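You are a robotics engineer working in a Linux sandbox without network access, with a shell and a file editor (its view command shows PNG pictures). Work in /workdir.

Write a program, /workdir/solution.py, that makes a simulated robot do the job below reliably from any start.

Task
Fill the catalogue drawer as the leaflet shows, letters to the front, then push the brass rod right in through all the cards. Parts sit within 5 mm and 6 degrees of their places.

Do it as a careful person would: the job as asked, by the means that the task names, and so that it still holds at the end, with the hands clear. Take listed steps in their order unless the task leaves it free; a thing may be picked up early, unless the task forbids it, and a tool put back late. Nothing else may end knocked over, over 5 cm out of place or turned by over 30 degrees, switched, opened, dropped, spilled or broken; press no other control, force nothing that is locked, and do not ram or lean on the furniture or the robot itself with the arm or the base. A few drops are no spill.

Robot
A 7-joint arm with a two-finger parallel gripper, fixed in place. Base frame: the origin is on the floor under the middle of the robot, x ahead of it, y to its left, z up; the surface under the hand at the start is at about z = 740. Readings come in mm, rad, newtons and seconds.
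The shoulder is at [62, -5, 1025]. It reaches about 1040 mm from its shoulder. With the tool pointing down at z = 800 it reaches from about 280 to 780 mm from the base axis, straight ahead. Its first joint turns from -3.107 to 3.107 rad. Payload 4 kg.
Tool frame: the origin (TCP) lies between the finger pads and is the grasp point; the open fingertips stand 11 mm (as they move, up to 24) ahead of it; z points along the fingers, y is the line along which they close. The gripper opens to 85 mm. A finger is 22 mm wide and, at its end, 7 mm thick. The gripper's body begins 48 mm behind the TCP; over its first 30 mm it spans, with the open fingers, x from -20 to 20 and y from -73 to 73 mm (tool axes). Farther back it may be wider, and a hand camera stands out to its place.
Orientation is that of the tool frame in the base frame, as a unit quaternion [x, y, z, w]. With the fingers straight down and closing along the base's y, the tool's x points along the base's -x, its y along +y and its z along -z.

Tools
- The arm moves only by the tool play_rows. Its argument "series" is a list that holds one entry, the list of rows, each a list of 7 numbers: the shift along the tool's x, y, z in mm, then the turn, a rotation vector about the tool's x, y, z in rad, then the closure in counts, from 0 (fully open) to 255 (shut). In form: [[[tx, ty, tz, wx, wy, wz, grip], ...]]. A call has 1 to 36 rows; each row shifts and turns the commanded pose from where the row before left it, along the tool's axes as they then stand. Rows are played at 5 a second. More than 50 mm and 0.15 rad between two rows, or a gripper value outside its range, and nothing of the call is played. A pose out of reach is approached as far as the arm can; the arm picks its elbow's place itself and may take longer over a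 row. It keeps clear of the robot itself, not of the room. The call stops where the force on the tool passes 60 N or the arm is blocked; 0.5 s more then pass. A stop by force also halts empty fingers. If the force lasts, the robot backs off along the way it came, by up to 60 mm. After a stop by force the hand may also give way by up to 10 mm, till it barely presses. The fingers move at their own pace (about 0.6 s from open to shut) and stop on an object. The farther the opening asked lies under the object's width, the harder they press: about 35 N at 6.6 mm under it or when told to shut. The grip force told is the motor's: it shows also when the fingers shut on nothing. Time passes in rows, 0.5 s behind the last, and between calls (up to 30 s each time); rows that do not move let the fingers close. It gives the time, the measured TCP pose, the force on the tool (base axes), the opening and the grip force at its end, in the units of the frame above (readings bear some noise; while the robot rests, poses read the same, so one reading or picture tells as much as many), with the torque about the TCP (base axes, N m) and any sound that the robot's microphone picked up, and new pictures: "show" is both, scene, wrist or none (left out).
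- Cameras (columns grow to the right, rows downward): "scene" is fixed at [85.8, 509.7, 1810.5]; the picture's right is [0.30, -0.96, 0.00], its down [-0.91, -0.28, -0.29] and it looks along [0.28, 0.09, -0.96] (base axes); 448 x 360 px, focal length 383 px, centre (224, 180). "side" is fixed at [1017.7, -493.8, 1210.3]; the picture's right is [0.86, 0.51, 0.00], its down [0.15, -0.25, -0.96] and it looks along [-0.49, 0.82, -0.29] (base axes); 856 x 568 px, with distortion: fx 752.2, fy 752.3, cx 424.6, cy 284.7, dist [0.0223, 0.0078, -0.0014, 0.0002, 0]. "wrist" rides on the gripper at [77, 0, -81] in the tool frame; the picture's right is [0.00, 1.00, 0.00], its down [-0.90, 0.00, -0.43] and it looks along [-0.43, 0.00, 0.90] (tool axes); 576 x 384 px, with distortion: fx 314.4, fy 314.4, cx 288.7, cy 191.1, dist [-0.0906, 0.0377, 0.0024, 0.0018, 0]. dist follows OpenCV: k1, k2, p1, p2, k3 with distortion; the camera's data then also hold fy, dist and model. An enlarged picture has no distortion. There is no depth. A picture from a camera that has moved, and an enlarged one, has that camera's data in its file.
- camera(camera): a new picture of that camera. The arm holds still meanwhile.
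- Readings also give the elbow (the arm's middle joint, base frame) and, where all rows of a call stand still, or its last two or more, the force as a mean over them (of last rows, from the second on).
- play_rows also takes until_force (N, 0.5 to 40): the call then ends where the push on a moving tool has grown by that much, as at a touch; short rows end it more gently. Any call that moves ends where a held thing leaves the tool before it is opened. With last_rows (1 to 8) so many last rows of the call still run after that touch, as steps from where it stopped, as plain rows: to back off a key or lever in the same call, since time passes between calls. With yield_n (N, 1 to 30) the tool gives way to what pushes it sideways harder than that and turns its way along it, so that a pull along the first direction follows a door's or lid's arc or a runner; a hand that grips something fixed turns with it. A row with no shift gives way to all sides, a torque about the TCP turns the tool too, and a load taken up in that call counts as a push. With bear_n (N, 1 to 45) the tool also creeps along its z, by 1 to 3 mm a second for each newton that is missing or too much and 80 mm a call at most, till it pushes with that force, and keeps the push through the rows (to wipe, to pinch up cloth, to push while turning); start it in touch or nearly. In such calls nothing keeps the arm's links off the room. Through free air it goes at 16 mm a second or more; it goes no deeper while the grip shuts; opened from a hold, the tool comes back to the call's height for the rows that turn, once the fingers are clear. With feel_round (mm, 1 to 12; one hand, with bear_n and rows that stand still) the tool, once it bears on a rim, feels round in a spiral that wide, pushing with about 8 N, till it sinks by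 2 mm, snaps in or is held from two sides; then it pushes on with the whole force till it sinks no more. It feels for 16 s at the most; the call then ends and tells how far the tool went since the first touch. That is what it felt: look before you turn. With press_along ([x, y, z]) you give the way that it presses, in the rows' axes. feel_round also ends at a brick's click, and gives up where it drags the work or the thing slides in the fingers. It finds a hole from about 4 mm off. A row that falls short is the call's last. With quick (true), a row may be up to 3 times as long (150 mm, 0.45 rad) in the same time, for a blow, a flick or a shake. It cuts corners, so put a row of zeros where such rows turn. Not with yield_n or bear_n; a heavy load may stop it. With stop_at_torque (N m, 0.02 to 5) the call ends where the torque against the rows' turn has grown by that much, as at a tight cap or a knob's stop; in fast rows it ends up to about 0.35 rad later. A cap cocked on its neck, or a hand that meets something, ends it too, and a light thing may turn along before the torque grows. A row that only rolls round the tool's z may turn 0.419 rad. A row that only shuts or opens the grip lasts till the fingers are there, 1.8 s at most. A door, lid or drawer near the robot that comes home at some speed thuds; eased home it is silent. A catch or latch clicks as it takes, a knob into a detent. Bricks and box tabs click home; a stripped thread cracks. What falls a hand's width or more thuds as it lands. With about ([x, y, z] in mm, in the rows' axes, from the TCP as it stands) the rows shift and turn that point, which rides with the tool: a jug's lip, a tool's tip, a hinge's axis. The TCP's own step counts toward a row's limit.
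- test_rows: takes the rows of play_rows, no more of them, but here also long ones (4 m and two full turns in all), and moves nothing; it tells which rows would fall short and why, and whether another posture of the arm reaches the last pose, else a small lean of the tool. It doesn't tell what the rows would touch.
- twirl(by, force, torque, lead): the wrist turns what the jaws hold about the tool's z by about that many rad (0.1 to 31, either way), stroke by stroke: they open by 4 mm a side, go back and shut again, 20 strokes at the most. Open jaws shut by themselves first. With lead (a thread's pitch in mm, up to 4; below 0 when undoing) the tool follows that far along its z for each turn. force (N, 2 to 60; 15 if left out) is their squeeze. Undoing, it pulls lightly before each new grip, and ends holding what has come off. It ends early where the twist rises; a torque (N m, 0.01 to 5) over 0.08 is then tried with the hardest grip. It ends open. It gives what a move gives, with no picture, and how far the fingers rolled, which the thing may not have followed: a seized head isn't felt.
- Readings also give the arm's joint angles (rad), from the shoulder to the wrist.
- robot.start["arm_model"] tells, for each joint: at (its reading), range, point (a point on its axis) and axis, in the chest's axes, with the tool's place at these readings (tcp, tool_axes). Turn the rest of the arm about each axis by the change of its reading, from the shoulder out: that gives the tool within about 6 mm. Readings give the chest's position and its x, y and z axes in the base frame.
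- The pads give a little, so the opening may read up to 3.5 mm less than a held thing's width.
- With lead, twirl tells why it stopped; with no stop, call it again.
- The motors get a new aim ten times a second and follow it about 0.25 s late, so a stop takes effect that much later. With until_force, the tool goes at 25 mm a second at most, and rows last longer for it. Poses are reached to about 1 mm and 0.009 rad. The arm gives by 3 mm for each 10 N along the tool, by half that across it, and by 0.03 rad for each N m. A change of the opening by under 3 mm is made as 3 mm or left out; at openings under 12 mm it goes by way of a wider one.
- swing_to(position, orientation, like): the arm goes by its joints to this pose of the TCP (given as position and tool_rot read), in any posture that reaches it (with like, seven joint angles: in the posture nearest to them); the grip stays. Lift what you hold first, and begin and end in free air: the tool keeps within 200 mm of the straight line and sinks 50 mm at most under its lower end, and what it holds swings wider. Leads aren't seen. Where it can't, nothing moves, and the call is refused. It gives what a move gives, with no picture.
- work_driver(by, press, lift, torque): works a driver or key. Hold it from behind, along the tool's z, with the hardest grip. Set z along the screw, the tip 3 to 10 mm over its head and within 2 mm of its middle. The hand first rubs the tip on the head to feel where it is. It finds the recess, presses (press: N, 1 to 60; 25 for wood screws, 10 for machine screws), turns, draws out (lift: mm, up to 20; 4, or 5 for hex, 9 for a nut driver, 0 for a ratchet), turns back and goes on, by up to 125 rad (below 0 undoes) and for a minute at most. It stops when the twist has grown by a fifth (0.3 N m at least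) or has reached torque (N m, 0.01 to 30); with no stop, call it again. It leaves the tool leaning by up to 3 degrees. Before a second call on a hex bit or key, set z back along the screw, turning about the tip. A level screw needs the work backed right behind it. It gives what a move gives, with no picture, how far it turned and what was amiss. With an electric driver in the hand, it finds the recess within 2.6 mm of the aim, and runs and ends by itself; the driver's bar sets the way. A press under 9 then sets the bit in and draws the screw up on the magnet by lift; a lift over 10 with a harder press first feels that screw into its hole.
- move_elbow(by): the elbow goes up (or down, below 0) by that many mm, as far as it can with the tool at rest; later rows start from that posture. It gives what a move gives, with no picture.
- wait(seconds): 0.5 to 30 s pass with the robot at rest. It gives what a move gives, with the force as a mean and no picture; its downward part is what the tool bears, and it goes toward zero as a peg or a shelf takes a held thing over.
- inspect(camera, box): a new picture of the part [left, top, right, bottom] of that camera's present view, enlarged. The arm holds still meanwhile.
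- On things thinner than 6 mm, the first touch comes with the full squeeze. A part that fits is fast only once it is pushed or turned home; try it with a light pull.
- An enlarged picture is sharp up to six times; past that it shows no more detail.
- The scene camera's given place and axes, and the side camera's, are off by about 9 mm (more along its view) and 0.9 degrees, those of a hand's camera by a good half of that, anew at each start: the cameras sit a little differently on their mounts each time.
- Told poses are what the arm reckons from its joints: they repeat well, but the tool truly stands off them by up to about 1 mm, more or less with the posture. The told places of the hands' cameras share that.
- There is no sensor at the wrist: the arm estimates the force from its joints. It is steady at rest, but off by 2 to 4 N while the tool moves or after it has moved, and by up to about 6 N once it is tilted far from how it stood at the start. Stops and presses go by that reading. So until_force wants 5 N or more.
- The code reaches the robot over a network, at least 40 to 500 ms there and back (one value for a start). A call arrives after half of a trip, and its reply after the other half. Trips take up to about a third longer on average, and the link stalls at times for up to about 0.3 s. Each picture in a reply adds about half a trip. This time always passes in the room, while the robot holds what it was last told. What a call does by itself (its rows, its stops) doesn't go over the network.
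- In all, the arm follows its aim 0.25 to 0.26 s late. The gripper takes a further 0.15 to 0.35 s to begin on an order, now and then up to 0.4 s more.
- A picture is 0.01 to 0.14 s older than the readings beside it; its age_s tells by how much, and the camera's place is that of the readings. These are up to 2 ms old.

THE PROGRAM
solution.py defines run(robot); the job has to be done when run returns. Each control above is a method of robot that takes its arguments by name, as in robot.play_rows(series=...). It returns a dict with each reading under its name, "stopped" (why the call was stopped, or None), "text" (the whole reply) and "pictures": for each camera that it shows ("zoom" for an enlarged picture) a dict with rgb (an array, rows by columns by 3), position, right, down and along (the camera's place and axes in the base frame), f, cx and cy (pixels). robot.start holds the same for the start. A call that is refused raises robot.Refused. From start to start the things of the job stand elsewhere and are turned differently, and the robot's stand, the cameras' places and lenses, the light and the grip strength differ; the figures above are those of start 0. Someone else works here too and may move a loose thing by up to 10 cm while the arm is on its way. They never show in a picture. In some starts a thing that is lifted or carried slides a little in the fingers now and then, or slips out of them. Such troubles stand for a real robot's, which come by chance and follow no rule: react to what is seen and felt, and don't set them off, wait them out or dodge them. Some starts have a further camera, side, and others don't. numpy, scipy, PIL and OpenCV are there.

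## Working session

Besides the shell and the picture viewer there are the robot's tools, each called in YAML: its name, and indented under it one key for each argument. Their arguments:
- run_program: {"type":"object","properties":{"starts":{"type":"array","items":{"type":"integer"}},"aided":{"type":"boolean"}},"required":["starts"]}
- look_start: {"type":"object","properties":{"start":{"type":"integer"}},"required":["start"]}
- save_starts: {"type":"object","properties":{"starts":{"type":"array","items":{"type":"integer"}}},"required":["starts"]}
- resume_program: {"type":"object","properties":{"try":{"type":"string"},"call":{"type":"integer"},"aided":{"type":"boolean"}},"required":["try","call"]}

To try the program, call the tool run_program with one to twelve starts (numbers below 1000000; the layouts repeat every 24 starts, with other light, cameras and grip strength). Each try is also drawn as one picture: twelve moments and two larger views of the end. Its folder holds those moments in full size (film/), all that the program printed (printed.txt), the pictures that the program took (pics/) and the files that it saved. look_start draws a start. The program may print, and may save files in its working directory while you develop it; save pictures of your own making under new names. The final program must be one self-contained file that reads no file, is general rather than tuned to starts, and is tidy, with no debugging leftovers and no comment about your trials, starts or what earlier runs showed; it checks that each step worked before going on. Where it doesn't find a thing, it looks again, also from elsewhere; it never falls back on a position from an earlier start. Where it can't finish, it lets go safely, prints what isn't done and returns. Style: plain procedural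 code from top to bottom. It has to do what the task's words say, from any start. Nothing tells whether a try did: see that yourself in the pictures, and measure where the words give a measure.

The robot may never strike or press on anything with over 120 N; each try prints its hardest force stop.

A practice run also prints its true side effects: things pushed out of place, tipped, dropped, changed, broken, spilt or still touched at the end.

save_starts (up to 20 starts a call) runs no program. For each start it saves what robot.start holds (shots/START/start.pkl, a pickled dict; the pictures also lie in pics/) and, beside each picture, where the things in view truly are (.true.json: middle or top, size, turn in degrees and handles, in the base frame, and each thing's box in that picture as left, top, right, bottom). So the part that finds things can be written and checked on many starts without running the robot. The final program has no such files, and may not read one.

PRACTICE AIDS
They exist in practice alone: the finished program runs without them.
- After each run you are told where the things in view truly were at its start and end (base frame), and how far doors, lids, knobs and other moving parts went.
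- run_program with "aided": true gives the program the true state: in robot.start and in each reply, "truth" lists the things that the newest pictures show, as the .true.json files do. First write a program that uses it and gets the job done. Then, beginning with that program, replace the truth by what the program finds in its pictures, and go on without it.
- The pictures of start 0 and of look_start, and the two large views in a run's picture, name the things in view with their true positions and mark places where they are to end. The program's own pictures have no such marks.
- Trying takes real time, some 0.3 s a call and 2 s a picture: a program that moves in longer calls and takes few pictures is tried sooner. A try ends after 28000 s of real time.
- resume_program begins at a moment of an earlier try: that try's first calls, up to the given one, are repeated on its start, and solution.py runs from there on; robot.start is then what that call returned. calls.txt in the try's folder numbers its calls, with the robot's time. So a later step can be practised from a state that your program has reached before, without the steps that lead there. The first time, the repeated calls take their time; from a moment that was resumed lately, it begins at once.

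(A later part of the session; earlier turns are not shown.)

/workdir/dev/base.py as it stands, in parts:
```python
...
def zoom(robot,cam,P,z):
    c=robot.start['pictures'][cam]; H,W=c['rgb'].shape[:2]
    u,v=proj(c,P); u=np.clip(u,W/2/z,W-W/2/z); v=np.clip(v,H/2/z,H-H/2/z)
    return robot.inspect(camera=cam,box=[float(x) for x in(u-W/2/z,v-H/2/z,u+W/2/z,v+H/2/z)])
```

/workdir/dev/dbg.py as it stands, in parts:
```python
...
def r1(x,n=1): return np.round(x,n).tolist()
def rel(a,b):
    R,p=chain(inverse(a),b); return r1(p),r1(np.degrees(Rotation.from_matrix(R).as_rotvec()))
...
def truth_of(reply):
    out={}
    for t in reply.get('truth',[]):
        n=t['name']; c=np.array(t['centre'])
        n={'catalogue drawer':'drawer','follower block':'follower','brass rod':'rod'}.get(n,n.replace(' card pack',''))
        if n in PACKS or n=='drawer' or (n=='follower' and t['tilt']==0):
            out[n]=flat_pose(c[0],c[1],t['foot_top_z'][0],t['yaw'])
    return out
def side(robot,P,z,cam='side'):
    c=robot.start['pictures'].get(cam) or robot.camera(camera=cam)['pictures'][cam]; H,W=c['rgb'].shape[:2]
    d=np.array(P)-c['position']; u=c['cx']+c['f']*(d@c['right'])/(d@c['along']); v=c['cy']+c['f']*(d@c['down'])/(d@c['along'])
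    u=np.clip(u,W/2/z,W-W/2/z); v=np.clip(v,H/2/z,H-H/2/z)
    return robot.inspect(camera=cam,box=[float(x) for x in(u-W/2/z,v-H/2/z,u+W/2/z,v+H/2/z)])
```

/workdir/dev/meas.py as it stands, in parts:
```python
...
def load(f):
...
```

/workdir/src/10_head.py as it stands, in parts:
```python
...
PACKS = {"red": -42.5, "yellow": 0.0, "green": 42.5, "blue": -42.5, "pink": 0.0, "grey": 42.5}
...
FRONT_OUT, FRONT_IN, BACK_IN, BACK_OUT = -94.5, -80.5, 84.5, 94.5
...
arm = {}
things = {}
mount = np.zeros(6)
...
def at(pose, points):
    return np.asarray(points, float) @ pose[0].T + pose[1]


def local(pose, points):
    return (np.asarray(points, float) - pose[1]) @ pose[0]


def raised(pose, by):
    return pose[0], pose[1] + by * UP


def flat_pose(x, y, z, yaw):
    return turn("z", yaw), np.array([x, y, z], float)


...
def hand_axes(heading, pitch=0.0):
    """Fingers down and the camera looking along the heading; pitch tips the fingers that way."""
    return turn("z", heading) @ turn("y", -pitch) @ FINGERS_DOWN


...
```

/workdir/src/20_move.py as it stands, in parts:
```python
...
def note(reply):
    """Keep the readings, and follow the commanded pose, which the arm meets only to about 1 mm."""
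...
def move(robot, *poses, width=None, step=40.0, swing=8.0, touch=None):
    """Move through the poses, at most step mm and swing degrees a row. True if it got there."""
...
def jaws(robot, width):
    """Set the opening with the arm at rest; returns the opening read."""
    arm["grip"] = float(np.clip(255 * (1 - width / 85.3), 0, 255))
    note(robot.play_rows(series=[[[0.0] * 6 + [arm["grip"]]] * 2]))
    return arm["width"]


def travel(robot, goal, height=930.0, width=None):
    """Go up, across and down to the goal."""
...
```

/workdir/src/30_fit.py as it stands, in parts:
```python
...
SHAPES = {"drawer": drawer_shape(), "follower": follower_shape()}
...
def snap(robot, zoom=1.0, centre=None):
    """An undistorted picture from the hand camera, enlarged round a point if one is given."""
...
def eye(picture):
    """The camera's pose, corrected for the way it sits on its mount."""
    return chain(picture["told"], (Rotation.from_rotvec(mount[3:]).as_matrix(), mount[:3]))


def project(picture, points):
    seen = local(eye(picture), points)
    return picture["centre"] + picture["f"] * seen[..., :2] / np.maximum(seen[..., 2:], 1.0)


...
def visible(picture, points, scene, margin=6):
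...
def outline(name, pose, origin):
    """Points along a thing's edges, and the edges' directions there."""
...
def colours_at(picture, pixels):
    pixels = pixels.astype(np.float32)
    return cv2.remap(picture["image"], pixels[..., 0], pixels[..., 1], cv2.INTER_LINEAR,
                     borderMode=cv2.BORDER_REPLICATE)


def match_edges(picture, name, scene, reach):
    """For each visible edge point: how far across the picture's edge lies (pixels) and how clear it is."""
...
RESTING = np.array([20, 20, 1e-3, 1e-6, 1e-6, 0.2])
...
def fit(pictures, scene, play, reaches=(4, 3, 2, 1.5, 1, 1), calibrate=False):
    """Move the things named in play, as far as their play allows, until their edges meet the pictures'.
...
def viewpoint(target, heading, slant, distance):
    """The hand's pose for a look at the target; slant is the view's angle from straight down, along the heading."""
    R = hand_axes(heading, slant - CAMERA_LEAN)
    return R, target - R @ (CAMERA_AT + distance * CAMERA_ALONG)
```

run_program:
  starts: [7]
  aided: true

```text
start 7: the program ran to its end; ended at 221 s after 141 calls; force stops 0; side effects: none; picture: runs/009_start7/film.png
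truly, at the start (base frame, mm): catalogue drawer middle [537.0, 457.0, 789.0], turned -61.0 degrees; red card pack middle [575.0, 212.0, 797.0], turned -44.0 degrees; yellow card pack middle [207.0, 462.0, 797.0], turned -44.0 degrees; green card pack middle [627.0, 266.0, 797.0], turned -44.0 degrees; blue card pack middle [311.0, 570.0, 797.0], turned -44.0 degrees; pink card pack middle [522.0, 158.0, 797.0], turned -44.0 degrees; grey card pack middle [259.0, 516.0, 797.0], turned -44.0 degrees; follower block middle [128.0, 597.0, 802.0], turned -146.0 degrees; brass rod middle [693.0, 153.0, 768.0], turned -44.0 degrees; card board middle [230.0, 543.0, 755.0], turned -44.0 degrees
truly, at the end (base frame, mm): catalogue drawer middle [457.0, 402.0, 789.0], turned -44.0 degrees; red card pack middle [408.0, 352.0, 793.0], turned -44.0 degrees; yellow card pack middle [423.0, 368.0, 793.0], turned -44.0 degrees; green card pack middle [439.0, 383.0, 793.0], turned -44.0 degrees; blue card pack middle [454.0, 400.0, 793.0], turned -44.0 degrees; pink card pack middle [470.0, 415.0, 793.0], turned -44.0 degrees; grey card pack middle [485.0, 432.0, 793.0], turned -44.0 degrees; follower block middle [128.0, 597.0, 802.0], turned -146.0 degrees; brass rod middle [692.0, 153.0, 768.0], turned -44.0 degrees; catalogue leaflet middle [749.0, 597.0, 873.0], turned -48.0 degrees; card and rod board middle [603.0, 184.0, 756.0], turned -44.0 degrees; card board middle [230.0, 543.0, 755.0], turned -44.0 degrees
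 drawer ([0.2, -1.1, 0.0], [0.0, -0.0, 0.0])
  pre True ([0.3, -7.4, 47.2], [0.2, 5.1, -0.2]) [-0.3 -0.8 -0.1]
  in True ([0.1, -7.3, 8.7], [0.2, -0.2, -0.0]) [-0.8  1.   1.6]
  placed {'green': (0.78, 71), 'drawer': (0.87, 269)} ([-1.5, -8.0, 8.0], [-0.0, -0.0, 0.6]) drawer ([0.9, 0.2, 0.0], [0.0, 0.0, 0.0])
  stretch 658.9154389567434
  push True [ 2.1  2.7 -0.1]
  pushed (0.7, 131) (0.95, 143) ([-0.2, -26.0, 8.0], [0.0, 0.0, 0.4]) want -25.5 drawer ([-0.3, 0.1, -0.0], [-0.0, 0.0, -0.2])
blue pitch 0 {'blue': (0.77, 83)} ([0.2, 0.5, -0.0], [0.0, -0.0, -0.3])
 w 21.6 21.6 True None
  {'blue': (0.89, 64), 'drawer': (0.88, 222)} inhand ([0.5, -0.1, -1.9], [-0.2, 0.3, -0.0]) drawer ([-1.5, 0.0, 0.0], [0.0, -0.0, 0.0])
  pre True ([1.5, 14.8, 47.3], [0.2, 4.9, -0.1]) [-1.2  0.7  0.2]
  in True ([-0.1, 14.8, 8.5], [0.1, 0.1, -0.0]) [0.5 0.2 0.5]
  placed {'blue': (0.81, 63), 'drawer': (0.9, 264)} ([0.3, 14.5, 8.0], [-0.0, 0.0, -0.5]) drawer ([-0.3, 0.1, 0.0], [0.0, -0.0, 0.1])
  stretch 681.0276884352609
  push True [1.3 1.8 2.1]
  pushed (0.71, 134) (0.94, 177) ([-0.7, -4.6, 8.0], [0.0, -0.0, -0.9]) want -3.5 drawer ([1.3, 0.3, -0.0], [-0.0, 0.0, 0.1])
pink pitch 0 {'pink': (0.66, 71)} ([0.8, -0.6, -0.0], [0.0, -0.0, 0.8])
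 w 21.6 21.6 True None
  {'pink': (0.76, 53), 'drawer': (0.92, 193)} inhand ([0.5, -0.7, 0.2], [0.8, -0.6, -0.8]) drawer ([0.3, -1.4, 0.0], [0.0, 0.0, -0.0])
  pre True ([1.1, 36.9, 47.6], [-0.2, 5.0, 0.2]) [-1.5 -0.3 -0.4]
  in True ([-0.3, 37.0, 8.8], [0.1, -0.1, -0.0]) [-0.4  0.2  2.6]
  placed {'pink': (0.82, 65), 'drawer': (0.86, 236)} ([-0.8, 35.8, 8.0], [-0.0, -0.0, 0.2]) drawer ([-0.0, -0.3, 0.0], [0.0, 0.0, -0.1])
  stretch 701.5820385943642
  push True [2.7 2.3 0.4]
  pushed (0.68, 129) (0.88, 141) ([0.0, 17.4, 8.0], [0.0, -0.0, -0.7]) want 18.5 drawer ([-0.1, 0.9, -0.0], [-0.0, 0.0, -0.0])
grey pitch 0 {'grey': (0.68, 73)} ([0.6, -0.0, -0.0], [0.0, -0.0, -0.5])
 w 21.6 21.6 True None
  {'grey': (0.63, 44), 'drawer': (0.8, 116)} inhand ([-0.9, -0.2, 2.4], [0.1, 1.2, 0.3]) drawer ([-1.6, -0.7, -0.0], [0.0, -0.0, -0.1])
  pre True ([0.9, 58.5, 47.8], [-0.2, 5.0, 0.2]) [ 1.3 -1.   1.5]
  in False ([0.5, 59.2, 28.3], [-0.1, 0.4, 0.3]) [-0.3 -2.1  1.3]
  placed {'grey': (0.77, 65), 'drawer': (0.79, 223)} ([0.1, 57.5, 8.0], [0.0, 0.0, -0.6]) drawer ([0.0, 0.2, 0.0], [-0.0, -0.0, 0.1])
  push True [2.8 2.8 0.8]
  pushed (0.76, 138) (0.8, 198) ([-0.4, 41.5, 8.0], [-0.0, 0.0, -0.0]) want 40.5 drawer ([-0.2, -0.4, 0.0], [-0.0, -0.0, -0.1])
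```

```bash
cd /workdir; R=$(ls -d runs/* | tail -1); tail -n +15 $R/printed.txt | grep -v -e '^ w' -e pitch | head -24; python - <<'E'
import glob,json,cv2,numpy as np
R=sorted(glob.glob('runs/*'))[-1]+'/'
z=[f[:-4]+'png' for f in sorted(glob.glob(R+'pics/*zoom.json')) if json.load(open(f))['f']>2000]
a=[cv2.resize(cv2.imread(f),(600,400),interpolation=cv2.INTER_AREA) for f in [z[0],z[4],z[5],R+'ov007_red_pushed.png',R+'ov015_pink_pushed.png',R+'ov017_grey_pushed.png']]
cv2.imwrite('pics/a.png',np.vstack([np.hstack(a[:3]),np.hstack(a[3:])]))
E
```

```text
  {'red': (0.83, 59), 'drawer': (0.91, 281)} inhand ([-0.2, -0.3, -1.1], [0.9, -0.2, -0.1]) drawer ([0.2, 1.1, 0.0], [0.0, 0.0, -0.3])
  pre True ([1.3, -39.7, 48.0], [0.1, 5.0, 0.3]) [-2.3  0.3  1.1]
  in True ([-0.2, -40.6, 8.3], [-0.3, 0.3, 0.3]) [-1.1 -1.3  1.2]
  placed {'red': (0.83, 74), 'drawer': (0.89, 329)} ([-2.6, -40.1, 8.0], [-0.0, -0.0, -0.2]) drawer ([1.8, 0.1, 0.0], [0.0, 0.0, 0.4])
  stretch 628.9389994308353
  push True [2.  3.2 1.4]
  pushed (0.71, 133) (0.91, 169) ([-0.4, -70.0, 8.0], [-0.0, 0.0, -0.6]) want -69.5 drawer ([-0.1, -1.0, -0.0], [0.0, -0.0, -0.2])
  {'yellow': (0.89, 62), 'drawer': (0.92, 255)} inhand ([-0.7, -0.2, -0.1], [-0.0, 0.6, 0.2]) drawer ([-1.3, 0.3, 0.0], [0.0, -0.0, 0.1])
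  pre True ([0.7, -29.6, 47.3], [0.3, 5.4, 0.0]) [-0.5  0.1  0.5]
  in True ([0.0, -29.5, 8.2], [-0.1, 0.1, -0.0]) [ 0.4 -0.8  1.6]
  placed {'yellow': (0.78, 59), 'drawer': (0.88, 278)} ([0.1, -29.4, 8.0], [-0.0, 0.0, 0.1]) drawer ([0.3, -0.1, 0.0], [0.0, -0.0, -0.1])
  stretch 638.2012744834291
  push True [1.6 3.2 0.4]
  pushed (0.67, 127) (0.92, 153) ([-0.3, -48.0, 8.0], [-0.0, -0.0, -0.6]) want -47.5 drawer ([1.1, -0.3, -0.0], [0.0, 0.0, 0.0])
  {'green': (0.76, 56), 'drawer': (0.96, 257)} inhand ([0.2, -0.6, -4.5], [0.5, 0.1, -0.8]) drawer ([0.2, -1.1, 0.0], [0.0, -0.0, 0.0])
  pre True ([0.3, -7.4, 47.2], [0.2, 5.1, -0.2]) [-0.3 -0.8 -0.1]
  in True ([0.1, -7.3, 8.7], [0.2, -0.2, -0.0]) [-0.8  1.   1.6]
  placed {'green': (0.78, 71), 'drawer': (0.87, 269)} ([-1.5, -8.0, 8.0], [-0.0, -0.0, 0.6]) drawer ([0.9, 0.2, 0.0], [0.0, 0.0, 0.0])
  stretch 658.9154389567434
  push True [ 2.1  2.7 -0.1]
  pushed (0.7, 131) (0.95, 143) ([-0.2, -26.0, 8.0], [0.0, 0.0, 0.4]) want -25.5 drawer ([-0.3, 0.1, -0.0], [-0.0, 0.0, -0.2])
  {'blue': (0.89, 64), 'drawer': (0.88, 222)} inhand ([0.5, -0.1, -1.9], [-0.2, 0.3, -0.0]) drawer ([-1.5, 0.0, 0.0], [0.0, -0.0, 0.0])
  pre True ([1.5, 14.8, 47.3], [0.2, 4.9, -0.1]) [-1.2  0.7  0.2]
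  in True ([-0.1, 14.8, 8.5], [0.1, 0.1, -0.0]) [0.5 0.2 0.5]
```

View /workdir/pics/a.png

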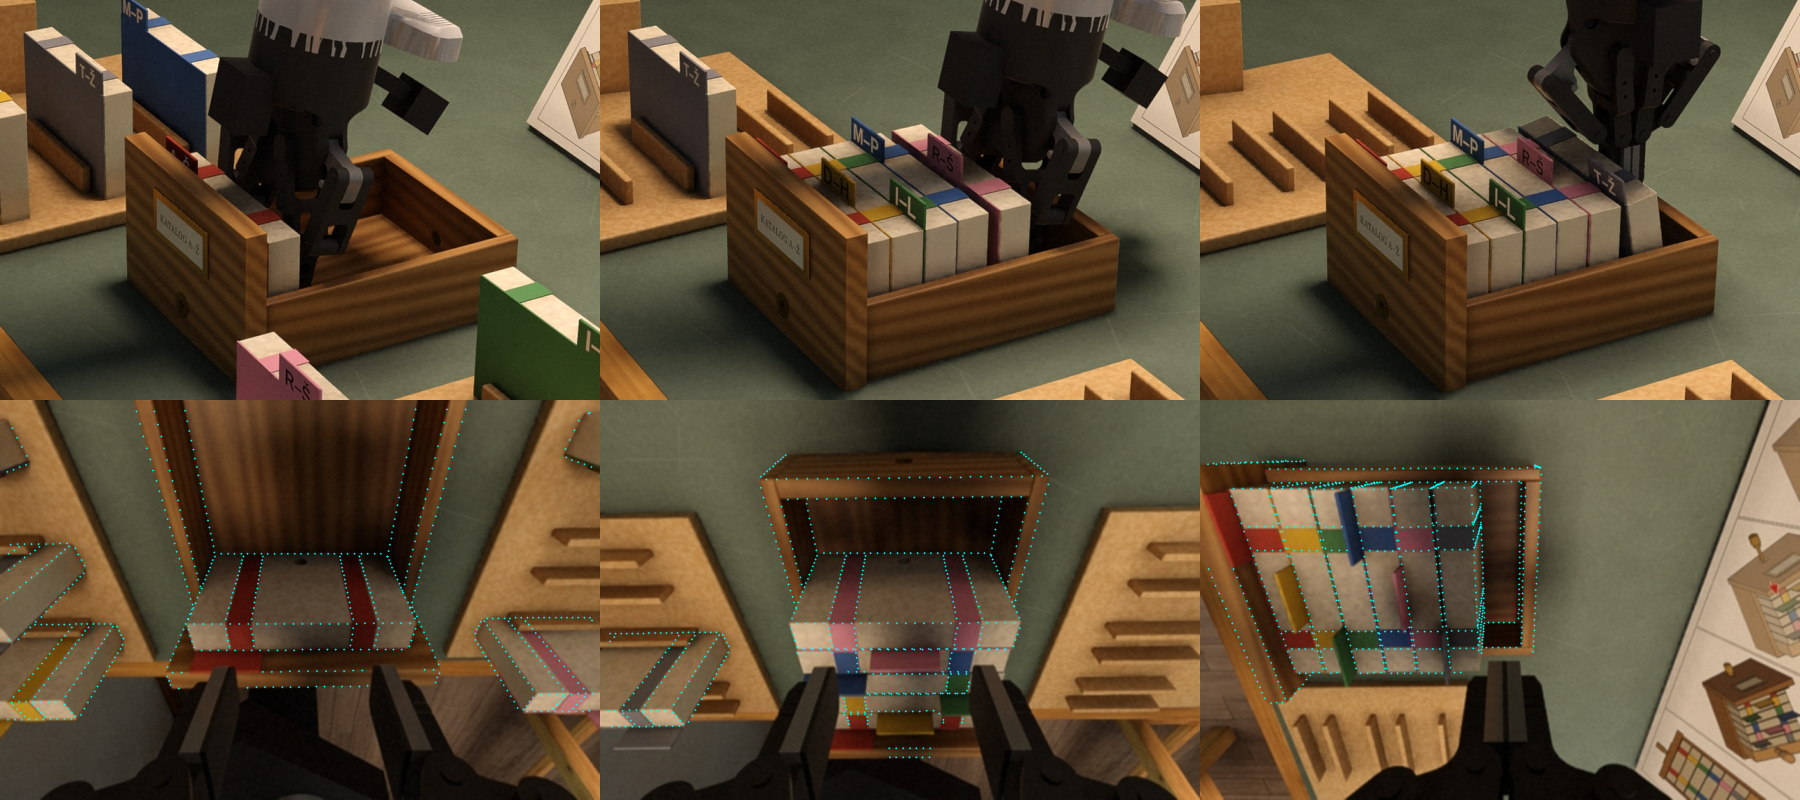

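```bash
cd /workdir; tail -14 runs/009_start7/calls.txt; cat > dev/e2.py <<'E'

def run(robot):
    note(robot.start); arm['grip']=255.; arm['frame']=(576,384); arm['focal']=314
    print(robot.start['text'])
    side(robot,[480,425,810],5)
    snap(robot)
    snap(robot,2.5,[480+44,425-44,790])
    for i in range(8):
        move(robot,raised(arm['aim'],-2.5)); r=robot.wait(seconds=.5); print(r['position'],r['mean force'],r['torque'],r['width'])
        if r['mean force'][2]>25: break
    side(robot,[480,425,810],5)
E
./mk dev/dbg.py dev/e2.py
```

```text
128 204.9 s play_rows
129 205.0 s inspect
130 206.9 s play_rows
131 209.4 s play_rows
132 210.8 s play_rows
133 212.0 s play_rows
134 213.5 s play_rows
135 213.7 s inspect
136 215.7 s play_rows
137 217.3 s play_rows
138 217.4 s inspect
139 218.9 s play_rows
140 220.7 s play_rows
141 220.8 s inspect
```

resume_program:
  try: "009_start7"
  call: 131

```text
start 7: the program ran to its end; ended at 226 s after 22 calls; force stops 0; side effects: cat pack is still touched; picture: runs/010_start7/film.png
truly, at the start (base frame, mm): catalogue drawer middle [537.0, 457.0, 789.0], turned -61.0 degrees; red card pack middle [575.0, 212.0, 797.0], turned -44.0 degrees; yellow card pack middle [207.0, 462.0, 797.0], turned -44.0 degrees; green card pack middle [627.0, 266.0, 797.0], turned -44.0 degrees; blue card pack middle [311.0, 570.0, 797.0], turned -44.0 degrees; pink card pack middle [522.0, 158.0, 797.0], turned -44.0 degrees; grey card pack middle [259.0, 516.0, 797.0], turned -44.0 degrees; follower block middle [128.0, 597.0, 802.0], turned -146.0 degrees; brass rod middle [693.0, 153.0, 768.0], turned -44.0 degrees; card board middle [230.0, 543.0, 755.0], turned -44.0 degrees
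truly, at the end (base frame, mm): catalogue drawer middle [457.0, 402.0, 789.0], turned -44.0 degrees; red card pack middle [408.0, 353.0, 793.0], turned -44.0 degrees; yellow card pack middle [424.0, 368.0, 793.0], turned -44.0 degrees; green card pack middle [439.0, 384.0, 793.0], turned -44.0 degrees; blue card pack middle [454.0, 400.0, 793.0], turned -44.0 degrees; pink card pack middle [470.0, 416.0, 793.0], turned -44.0 degrees; grey card pack middle [499.0, 446.0, 794.0], turned -45.0 degrees; follower block middle [128.0, 597.0, 802.0], turned -146.0 degrees; brass rod middle [692.0, 153.0, 768.0], turned -44.0 degrees; catalogue leaflet middle [749.0, 597.0, 873.0], turned -48.0 degrees; card and rod board middle [603.0, 184.0, 756.0], turned -44.0 degrees; card board middle [230.0, 543.0, 755.0], turned -44.0 degrees
time: 209.4
position: [496.8, 445.3, 844.2]
tool_rot: [0.377, 0.926, -0.003, 0.005]
wrist_force: [-0.3, -2.1, 1.3]
torque: [0.14, -0.17, 0.1]
width: 21.6
grip_force: 44.8
joint angles: [0.757, 0.929, -0.093, 1.052, 0.091, 1.166, 1.518]
elbow: [308.0, 227.0, 1276.9]
joints allow a turn about the tool's z of: [5.061, -1.92]
chest position: [-0.0, -0.1, 1024.9]
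chest axes: [[1.0, 0.0, 0.0], [0.0, 1.0, 0.0], [0.0, 0.0, 1.0]]
stopped in row 9: the force on the tool changed by as much as was asked; the commanded pose now lies on the row's line, as far along as the tool got
[496.9, 445.3, 844.2] [-0.03, -3.47, 4.95] [0.03, -0.18, 0.16] 21.6
[497.2, 445.7, 844.2] [-0.37, -4.18, 8.92] [-0.1, -0.22, -0.08] 21.6
[497.3, 445.8, 844.1] [-0.22, -4.74, 10.67] [0.16, 0.04, 0.09] 21.6
[497.5, 445.9, 844.1] [-1.23, -5.79, 14.86] [0.08, 0.1, 0.1] 21.6
[497.6, 446.0, 844.1] [-1.86, -6.49, 17.65] [0.06, 0.17, 0.11] 21.6
[497.8, 446.2, 844.1] [-2.8, -7.42, 21.77] [-0.02, 0.23, 0.1] 21.6
[497.8, 446.2, 844.1] [-2.7, -7.31, 24.1] [0.0, 0.2, 0.09] 21.6
[498.6, 447.1, 843.8] [-2.02, -6.35, 27.92] [-0.13, 0.25, 0.09] 21.6
```

```bash
cd /workdir; ls runs/010_start7/pics | tail; python - <<'E'
import glob,json,cv2,numpy as np
z=sorted(glob.glob('runs/010_start7/pics/*zoom.png'))[-4:]
a=[cv2.resize(cv2.imread(f),(750,500),interpolation=cv2.INTER_AREA) for f in [z[0],z[1],'runs/009_start7/ov016_grey_hover.png','runs/009_start7/ov014_pink_hover.png']]
cv2.imwrite('pics/a.png',np.vstack([np.hstack(a[:2]),np.hstack(a[2:])]))
E
```

```text
163_zoom.json
163_zoom.png
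164_zoom.json
164_zoom.png
165_zoom.json
165_zoom.png
183_side.json
183_side.png
184_zoom.json
184_zoom.png
```

View /workdir/pics/a.png

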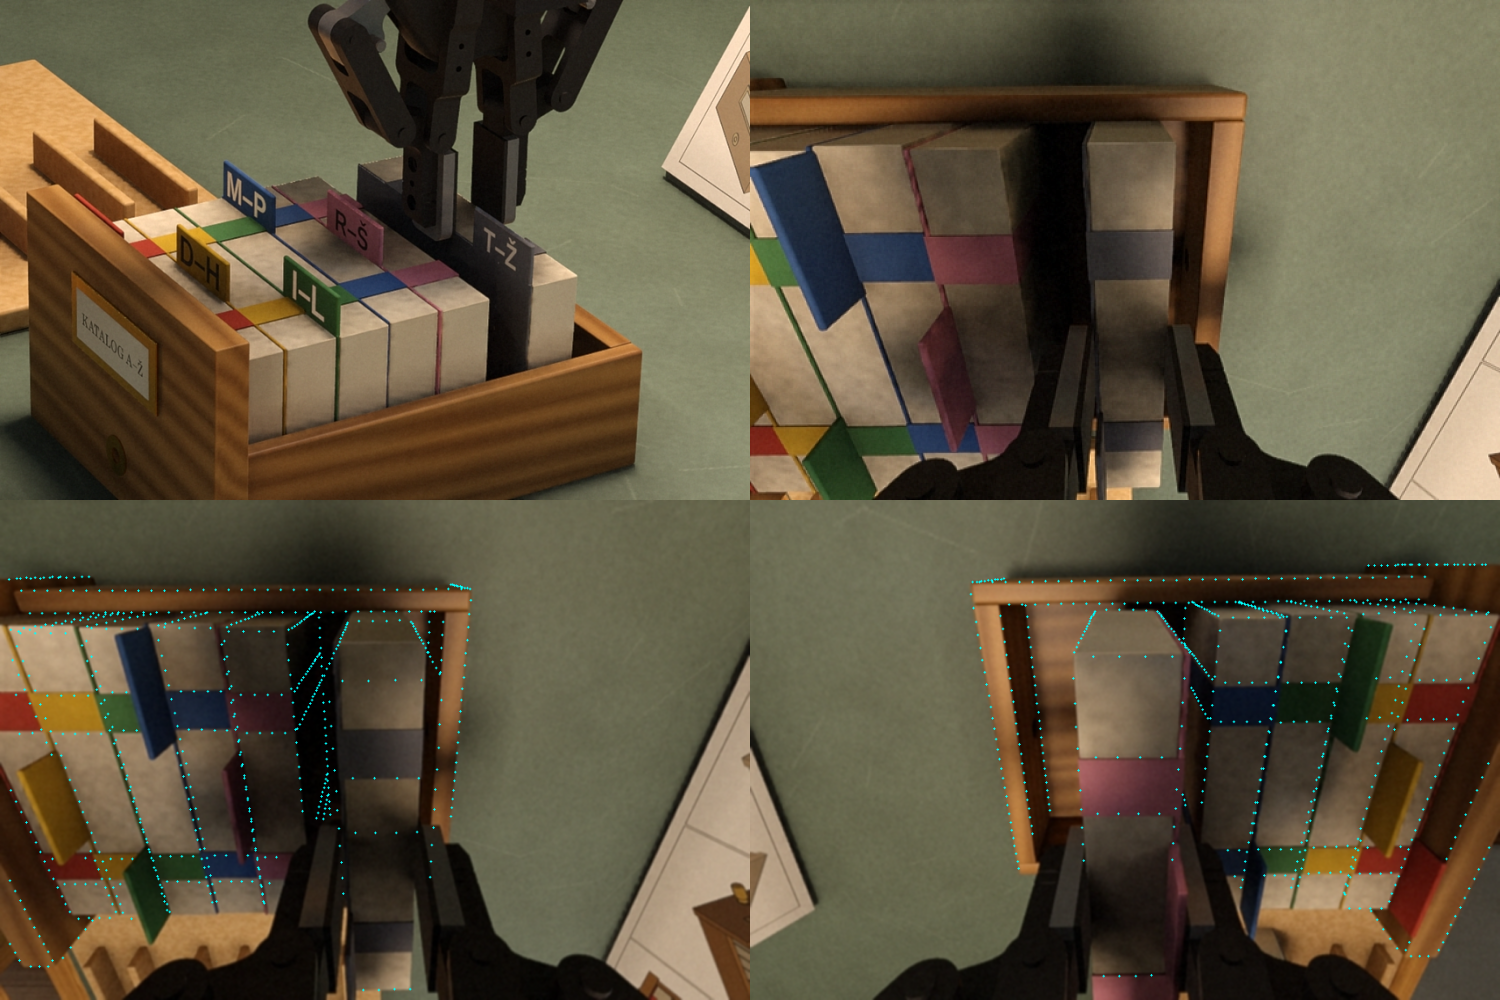

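```bash
cd /workdir
cat >> dev/dbg.py <<'E'
_LOG=[]
_snap0=snap
def snap(robot,*a,**k):
    p=_snap0(robot,*a,**k); q=dict(p); q['image']=np.clip(p['image']+.5,0,255).astype(np.uint8); q['things']=dict(things); q['mount']=mount.copy()
    import sys; q['by']=sys._getframe(1).f_code.co_name
    _LOG.append(1); _pk.dump(q,open(f'snap{len(_LOG):03d}.pkl','wb')); return p
E
cat > dev/e3.py <<'E'

def run(robot):
    note(robot.start); arm['grip']=0.; w=robot.start['pictures']['wrist']; arm['frame']=w['rgb'].shape[1::-1]; arm['focal']=w['f']
    things.update(truth_of(robot.start)); T={t['name']:np.array(t['centre']) for t in robot.start['truth']}
    move(robot,raised(arm['aim'],20),width=85)
    for n,views in (('follower block',((-120,25,260,1.6),(-30,25,260,1.6),(150,0,260,1.6),(60,45,260,1.6))),
                    ('catalogue drawer',((-45,25,330,1.2),(-135,15,260,1),(135,25,330,1.2),(180,25,200,1),(-90,25,200,1),(30,58,250,1.5))),
                    ('red card pack',((-35,25,250,1.2),(-125,15,250,1.2),(145,25,250,1.2))),
                    ('brass rod',((-34,0,220,1),(146,0,220,1),(-34,30,200,1),(-124,0,260,1)))):
        for h,s,d,z in views:
            ok=travel(robot,viewpoint(T[n],h,s,d),height=940); snap(robot,z); print(n,ok,r1(arm['pose'][1]))
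    for w in (85,50,22,5):
        jaws(robot,w); snap(robot)
E
./mk dev/dbg.py dev/e3.py
```

```text
(no output)
```

run_program:
  starts: [6]
  aided: true

```text
start 6: the program ran to its end; ended at 86 s after 44 calls; force stops 0; side effects: none; picture: runs/011_start6/film.png
truly, at the start (base frame, mm): catalogue drawer middle [345.0, 427.0, 789.0], turned -45.0 degrees; red card pack middle [438.0, 231.0, 797.0], turned -34.0 degrees; yellow card pack middle [50.0, 476.0, 797.0], turned -46.0 degrees; green card pack middle [480.0, 293.0, 797.0], turned -34.0 degrees; blue card pack middle [157.0, 581.0, 797.0], turned -46.0 degrees; pink card pack middle [396.0, 168.0, 797.0], turned -34.0 degrees; grey card pack middle [103.0, 528.0, 797.0], turned -46.0 degrees; follower block middle [-38.0, 529.0, 802.0], turned 39.0 degrees; brass rod middle [565.0, 194.0, 768.0], turned -34.0 degrees; card board middle [76.0, 557.0, 755.0], turned -46.0 degrees
truly, at the end (base frame, mm): catalogue drawer middle [345.0, 427.0, 789.0], turned -45.0 degrees; red card pack middle [438.0, 231.0, 797.0], turned -34.0 degrees; yellow card pack middle [50.0, 476.0, 797.0], turned -46.0 degrees; green card pack middle [480.0, 293.0, 797.0], turned -34.0 degrees; blue card pack middle [157.0, 581.0, 797.0], turned -46.0 degrees; pink card pack middle [396.0, 168.0, 797.0], turned -34.0 degrees; grey card pack middle [103.0, 528.0, 797.0], turned -46.0 degrees; follower block middle [-38.0, 529.0, 802.0], turned 39.0 degrees; brass rod middle [565.0, 194.0, 768.0], turned -34.0 degrees; card and rod board middle [471.0, 208.0, 756.0], turned -34.0 degrees; catalogue leaflet middle [545.0, 599.0, 873.0], turned -28.0 degrees
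follower block True [-21.4, 558.5, 956.0]
follower block True [-66.3, 545.7, 955.3]
follower block True [-67.1, 546.2, 954.8]
follower block True [-78.9, 455.9, 935.4]
catalogue drawer True [301.0, 471.6, 1006.7]
catalogue drawer True [350.0, 430.7, 946.6]
catalogue drawer True [390.1, 382.1, 1006.9]
catalogue drawer True [353.9, 426.6, 889.2]
catalogue drawer True [345.3, 435.4, 887.5]
catalogue drawer True [254.9, 375.6, 894.4]
red card pack True [414.2, 247.8, 941.8]
red card pack True [439.7, 233.5, 944.9]
red card pack True [462.6, 213.9, 941.0]
brass rod True [593.5, 174.5, 881.5]
brass rod True [535.9, 213.4, 882.1]
brass rod True [551.2, 203.4, 866.8]
brass rod True [545.8, 166.0, 922.2]
```

```bash
cd /workdir; cat > dev/off.py <<'E'
import glob,pickle,sys,os
import numpy as np
_src=''.join(open(f).read() for f in sorted(glob.glob('/workdir/src/*.py')))
exec(_src)
_d=open('/workdir/dev/dbg.py').read(); exec(_d[:_d.index('_LOG=[]')])
def loadrun(r):
    out=[]
    for f in sorted(glob.glob(glob.glob(f'/workdir/runs/{r}*')[0]+'/snap*.pkl')):
        p=pickle.load(open(f,'rb')); p['image']=p['image'].astype(np.float32); out.append(p)
    return out
def drawn(pic,scene,k=1.0):
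    im=cv2.resize(np.clip(pic['image'],0,255).astype(np.uint8),None,fx=k,fy=k,interpolation=cv2.INTER_CUBIC)
    for n in scene:
        P,_=outline(n,scene[n],eye(pic)[1]); P=P[visible(pic,P,scene)]
        for u in project(pic,P): cv2.circle(im,tuple(int(v) for v in (u+.5)*k),1,(0,255,255),-1)
    return im
def sheet(ims,cols,f='/workdir/pics/a.png'):
    H=max(i.shape[0] for i in ims);W=max(i.shape[1] for i in ims); M=np.zeros((-(-len(ims)//cols)*H,cols*W,3),np.uint8)
    for k,i in enumerate(ims): M[k//cols*H:k//cols*H+i.shape[0],k%cols*W:k%cols*W+i.shape[1]]=np.clip(i,0,255)
    cv2.imwrite(f,M[:,:,::-1])
def rect(pic,pose,o,u,v,U,V,k=4,grid=10,gain=1):
    a,b=np.meshgrid(np.arange(U[0],U[1],1/k)+.5/k,np.arange(V[1],V[0],-1/k)-.5/k)
    P=at(pose,np.array(o)+a[...,None]*np.array(u)+b[...,None]*np.array(v))
    im=np.clip(colours_at(pic,project(pic,P))*gain,0,255).astype(np.uint8).copy()
    for x in range(int(np.ceil(U[0]/grid))*grid,int(U[1]),grid):
        for y in range(int(np.ceil(V[0]/grid))*grid,int(V[1]),grid):
            cv2.circle(im,(int((x-U[0])*k),int((V[1]-y)*k)),1 if x and y else 2,(0,255,255),-1)
    return im
E
cat > t2.py <<'E'
exec(open('dev/off.py').read())
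P=loadrun('011'); sc=dict(P[0]['things']); T=dict(sc)
print(fit(P[:17],sc,{n:RESTING for n in sc},(8,6,5,4,3,2,1.5,1,1,1,1),True),r1(mount[:3]),r1(mount[3:]*1e3))
for n in sc: print(n,rel(T[n],sc[n]))
def edge_res(names,pics):
    E=np.array(SHAPES[names[0]]['edges'],float); acc={}
    for n in names:
      for p in pics:
        f=match_edges(p,n,sc,2.0)
        if f is None: continue
        L=local(sc[n],f['points'])
        for i,(a,b) in enumerate(E):
            d=(b-a)/np.linalg.norm(b-a); m=(np.linalg.norm(np.cross(L-a,d),axis=1)<.01)&((L-a)@d>0)&((L-b)@d<0)&(f['weight']>.5)
            if m.sum()<2: continue
            J=np.stack([((project(p,f['points'][m]+sc[n][0][:,k])-project(p,f['points'][m]))*f['across'][m]).sum(1) for k in range(3)],1)
            acc.setdefault(i,[]).append((J.mean(0),np.median(f['offset'][m])))
    for i,v in sorted(acc.items()):
        if len(v)<3: continue
        J=np.array([x[0] for x in v]); o=np.array([x[1] for x in v]); w=np.ones(len(o))
        for _ in range(5):
            s=np.linalg.solve(J.T@(J*w[:,None])+.3*np.eye(3),J.T@(o*w)); w=1/(1+((o-J@s)/.7)**2)
        print('  ',r1(E[i][0]),r1(E[i][1]),len(v),r1(s),r1(np.median(abs(o-J@s)),2))
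for names in (['drawer'],list(PACKS),['follower']): print(names); edge_res(names,P[:17])
rod=flat_pose(565,194,768,-34)
pickle.dump((sc,mount),open('m6.pkl','wb'))
sheet([rect(P[13],rod,[0,0,0],[0,1,0],[-1,0,0],(-115,115),(-15,15),7),rect(P[14],rod,[0,0,0],[0,1,0],[-1,0,0],(-115,115),(-15,15),7),rect(P[16],rod,[0,0,0],[0,1,0],[-1,0,0],(-115,115),(-15,15),7),rect(P[15],rod,[0,0,0],[0,1,0],[0,0,1],(-115,115),(-20,15),7)],1)
sheet([rect(P[9],sc['drawer'],[0,FRONT_OUT,0],[1,0,0],[0,0,1],(-25,25),(-5,45),9,5,3),rect(P[9],sc['drawer'],[0,BACK_IN,0],[1,0,0],[0,0,1],(-25,25),(-5,45),9,5,2),rect(P[3],sc['follower'],[0,0,0],[np.cos(np.radians(-69)),np.sin(np.radians(-69)),0],[0,0,1],(-25,25),(60,110),9,5)],3,'pics/b.png')
E
python t2.py
```

```text
{'drawer': (0.9, 2082), 'red': (0.69, 866), 'yellow': (0.35, 154), 'green': (0.68, 725), 'blue': (0.73, 157), 'pink': (0.62, 516), 'grey': (0.65, 249), 'follower': (0.63, 273)} [8.0, -1.1, -11.4] [0.5, -0.3, -4.2]
drawer ([-0.3, 0.5, -0.0], [0.0, 0.0, -0.4])
red ([-0.6, -0.1, -0.0], [-0.0, 0.0, 0.2])
yellow ([10.5, 0.4, 0.0], [0.0, 0.0, 0.3])
green ([-0.9, -0.1, 0.0], [-0.0, -0.0, 0.3])
blue ([0.0, 0.5, 0.0], [0.0, -0.0, 0.2])
pink ([-0.8, 0.5, -0.0], [-0.0, -0.0, 0.4])
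grey ([-0.3, 0.7, 0.0], [-0.0, 0.0, -0.3])
follower ([0.2, 0.6, -0.0], [0.0, 0.0, -0.4])
['drawer']
   [-75.5, -94.5, 98.0] [75.5, -94.5, 98.0] 8 [-0.0, -0.0, 0.1] 0.22
   [-75.5, -80.5, 98.0] [75.5, -80.5, 98.0] 8 [0.0, -0.1, 0.2] 0.16
   [-75.5, -94.5, 98.0] [-75.5, -80.5, 98.0] 4 [-0.0, -0.0, -0.3] 0.02
   [75.5, -94.5, 98.0] [75.5, -80.5, 98.0] 7 [-0.0, 0.0, 0.1] 0.27
   [-75.5, -80.5, 0.0] [-75.5, -80.5, 98.0] 5 [0.1, -0.3, -0.0] 0.21
   [75.5, -94.5, 0.0] [75.5, -94.5, 98.0] 5 [0.1, 0.1, -0.0] 0.12
   [75.5, -80.5, 0.0] [75.5, -80.5, 98.0] 8 [-0.2, -0.3, -0.0] 0.18
   [-71.5, -80.5, 50.0] [-71.5, 94.5, 50.0] 6 [0.4, -0.0, -0.2] 0.3
   [71.5, -80.5, 50.0] [71.5, 94.5, 50.0] 10 [-0.1, 0.0, -0.1] 0.22
   [-71.5, 94.5, 50.0] [71.5, 94.5, 50.0] 6 [-0.0, -0.2, 0.0] 0.21
   [-63.5, -80.5, 50.0] [-63.5, 84.5, 50.0] 6 [-0.2, 0.0, -0.1] 0.34
   [63.5, -80.5, 50.0] [63.5, 84.5, 50.0] 9 [0.3, -0.0, -0.4] 0.25
   [-63.5, 84.5, 50.0] [63.5, 84.5, 50.0] 6 [0.0, 0.4, -0.3] 0.2
   [-63.5, -80.5, 8.0] [-63.5, 84.5, 8.0] 4 [-0.4, -0.0, -0.2] 0.2
   [63.5, -80.5, 8.0] [63.5, 84.5, 8.0] 4 [-0.0, 0.0, 0.4] 0.12
   [-63.5, 84.5, 8.0] [63.5, 84.5, 8.0] 7 [-0.0, 0.3, 0.4] 0.3
   [71.5, 94.5, 0.0] [71.5, 94.5, 50.0] 3 [0.0, -0.4, -0.0] 0.15
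   [-63.5, -80.5, 8.0] [63.5, -80.5, 8.0] 7 [0.0, 0.1, 0.3] 0.09
['red', 'yellow', 'green', 'blue', 'pink', 'grey']
   [-62.5, -11.0, 0.0] [62.5, -11.0, 0.0] 12 [0.0, -0.6, 0.2] 0.98
   [-62.5, -9.8, 75.0] [62.5, -9.8, 75.0] 31 [0.0, -0.0, -0.3] 0.37
   [-62.5, 11.0, 0.0] [62.5, 11.0, 0.0] 26 [-0.0, -0.4, -0.2] 0.59
   [-62.5, 11.0, 75.0] [62.5, 11.0, 75.0] 33 [-0.0, 0.0, 0.1] 0.2
   [-62.5, -11.0, 0.0] [-62.5, 11.0, 0.0] 18 [0.0, 0.0, 0.6] 0.21
   [-62.5, -11.0, 75.0] [-62.5, 11.0, 75.0] 21 [0.1, -0.0, -0.1] 0.37
   [62.5, -11.0, 0.0] [62.5, 11.0, 0.0] 14 [0.0, 0.0, 0.8] 0.15
   [62.5, -11.0, 75.0] [62.5, 11.0, 75.0] 15 [0.1, -0.0, 0.3] 0.19
   [-62.5, -11.0, 0.0] [-62.5, -11.0, 75.0] 25 [-0.0, 0.4, 0.0] 0.2
   [-62.5, 11.0, 0.0] [-62.5, 11.0, 75.0] 26 [0.5, -0.3, -0.0] 0.27
   [62.5, -11.0, 0.0] [62.5, -11.0, 75.0] 16 [0.1, 0.8, 0.0] 0.25
   [62.5, 11.0, 0.0] [62.5, 11.0, 75.0] 23 [-0.2, -0.2, 0.0] 0.31
   [-42.0, -9.8, 75.0] [-42.0, 11.0, 75.0] 19 [1.0, -0.0, 0.4] 0.4
   [-42.0, 11.0, 0.0] [-42.0, 11.0, 75.0] 17 [1.2, -0.1, 0.0] 0.31
   [-28.0, -9.8, 75.0] [-28.0, 11.0, 75.0] 19 [1.3, -0.0, 0.3] 0.33
   [-28.0, 11.0, 0.0] [-28.0, 11.0, 75.0] 16 [0.9, -0.2, -0.0] 0.43
   [28.0, -9.8, 75.0] [28.0, 11.0, 75.0] 19 [-0.9, 0.0, 0.8] 0.25
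   [28.0, 11.0, 0.0] [28.0, 11.0, 75.0] 17 [-0.7, 0.0, -0.0] 0.22
   [42.0, -9.8, 75.0] [42.0, 11.0, 75.0] 16 [-0.8, 0.0, 0.6] 0.29
   [42.0, 11.0, 0.0] [42.0, 11.0, 75.0] 18 [-0.8, -0.1, -0.0] 0.23
['follower']
   [-62.5, -15.0, 74.0] [62.5, -15.0, 74.0] 4 [0.0, 0.3, -1.7] 0.88
   [-62.5, 15.0, 74.0] [62.5, 15.0, 74.0] 4 [-0.0, -0.1, -1.7] 0.89
   [-62.5, -15.0, 74.0] [-62.5, 15.0, 74.0] 4 [0.2, -0.0, -3.0] 0.56
   [62.5, -15.0, 74.0] [62.5, 15.0, 74.0] 3 [-0.7, -0.0, -1.3] 0.99
   [-62.5, 15.0, 0.0] [-62.5, 15.0, 74.0] 3 [-0.1, -0.2, -0.0] 0.22
```

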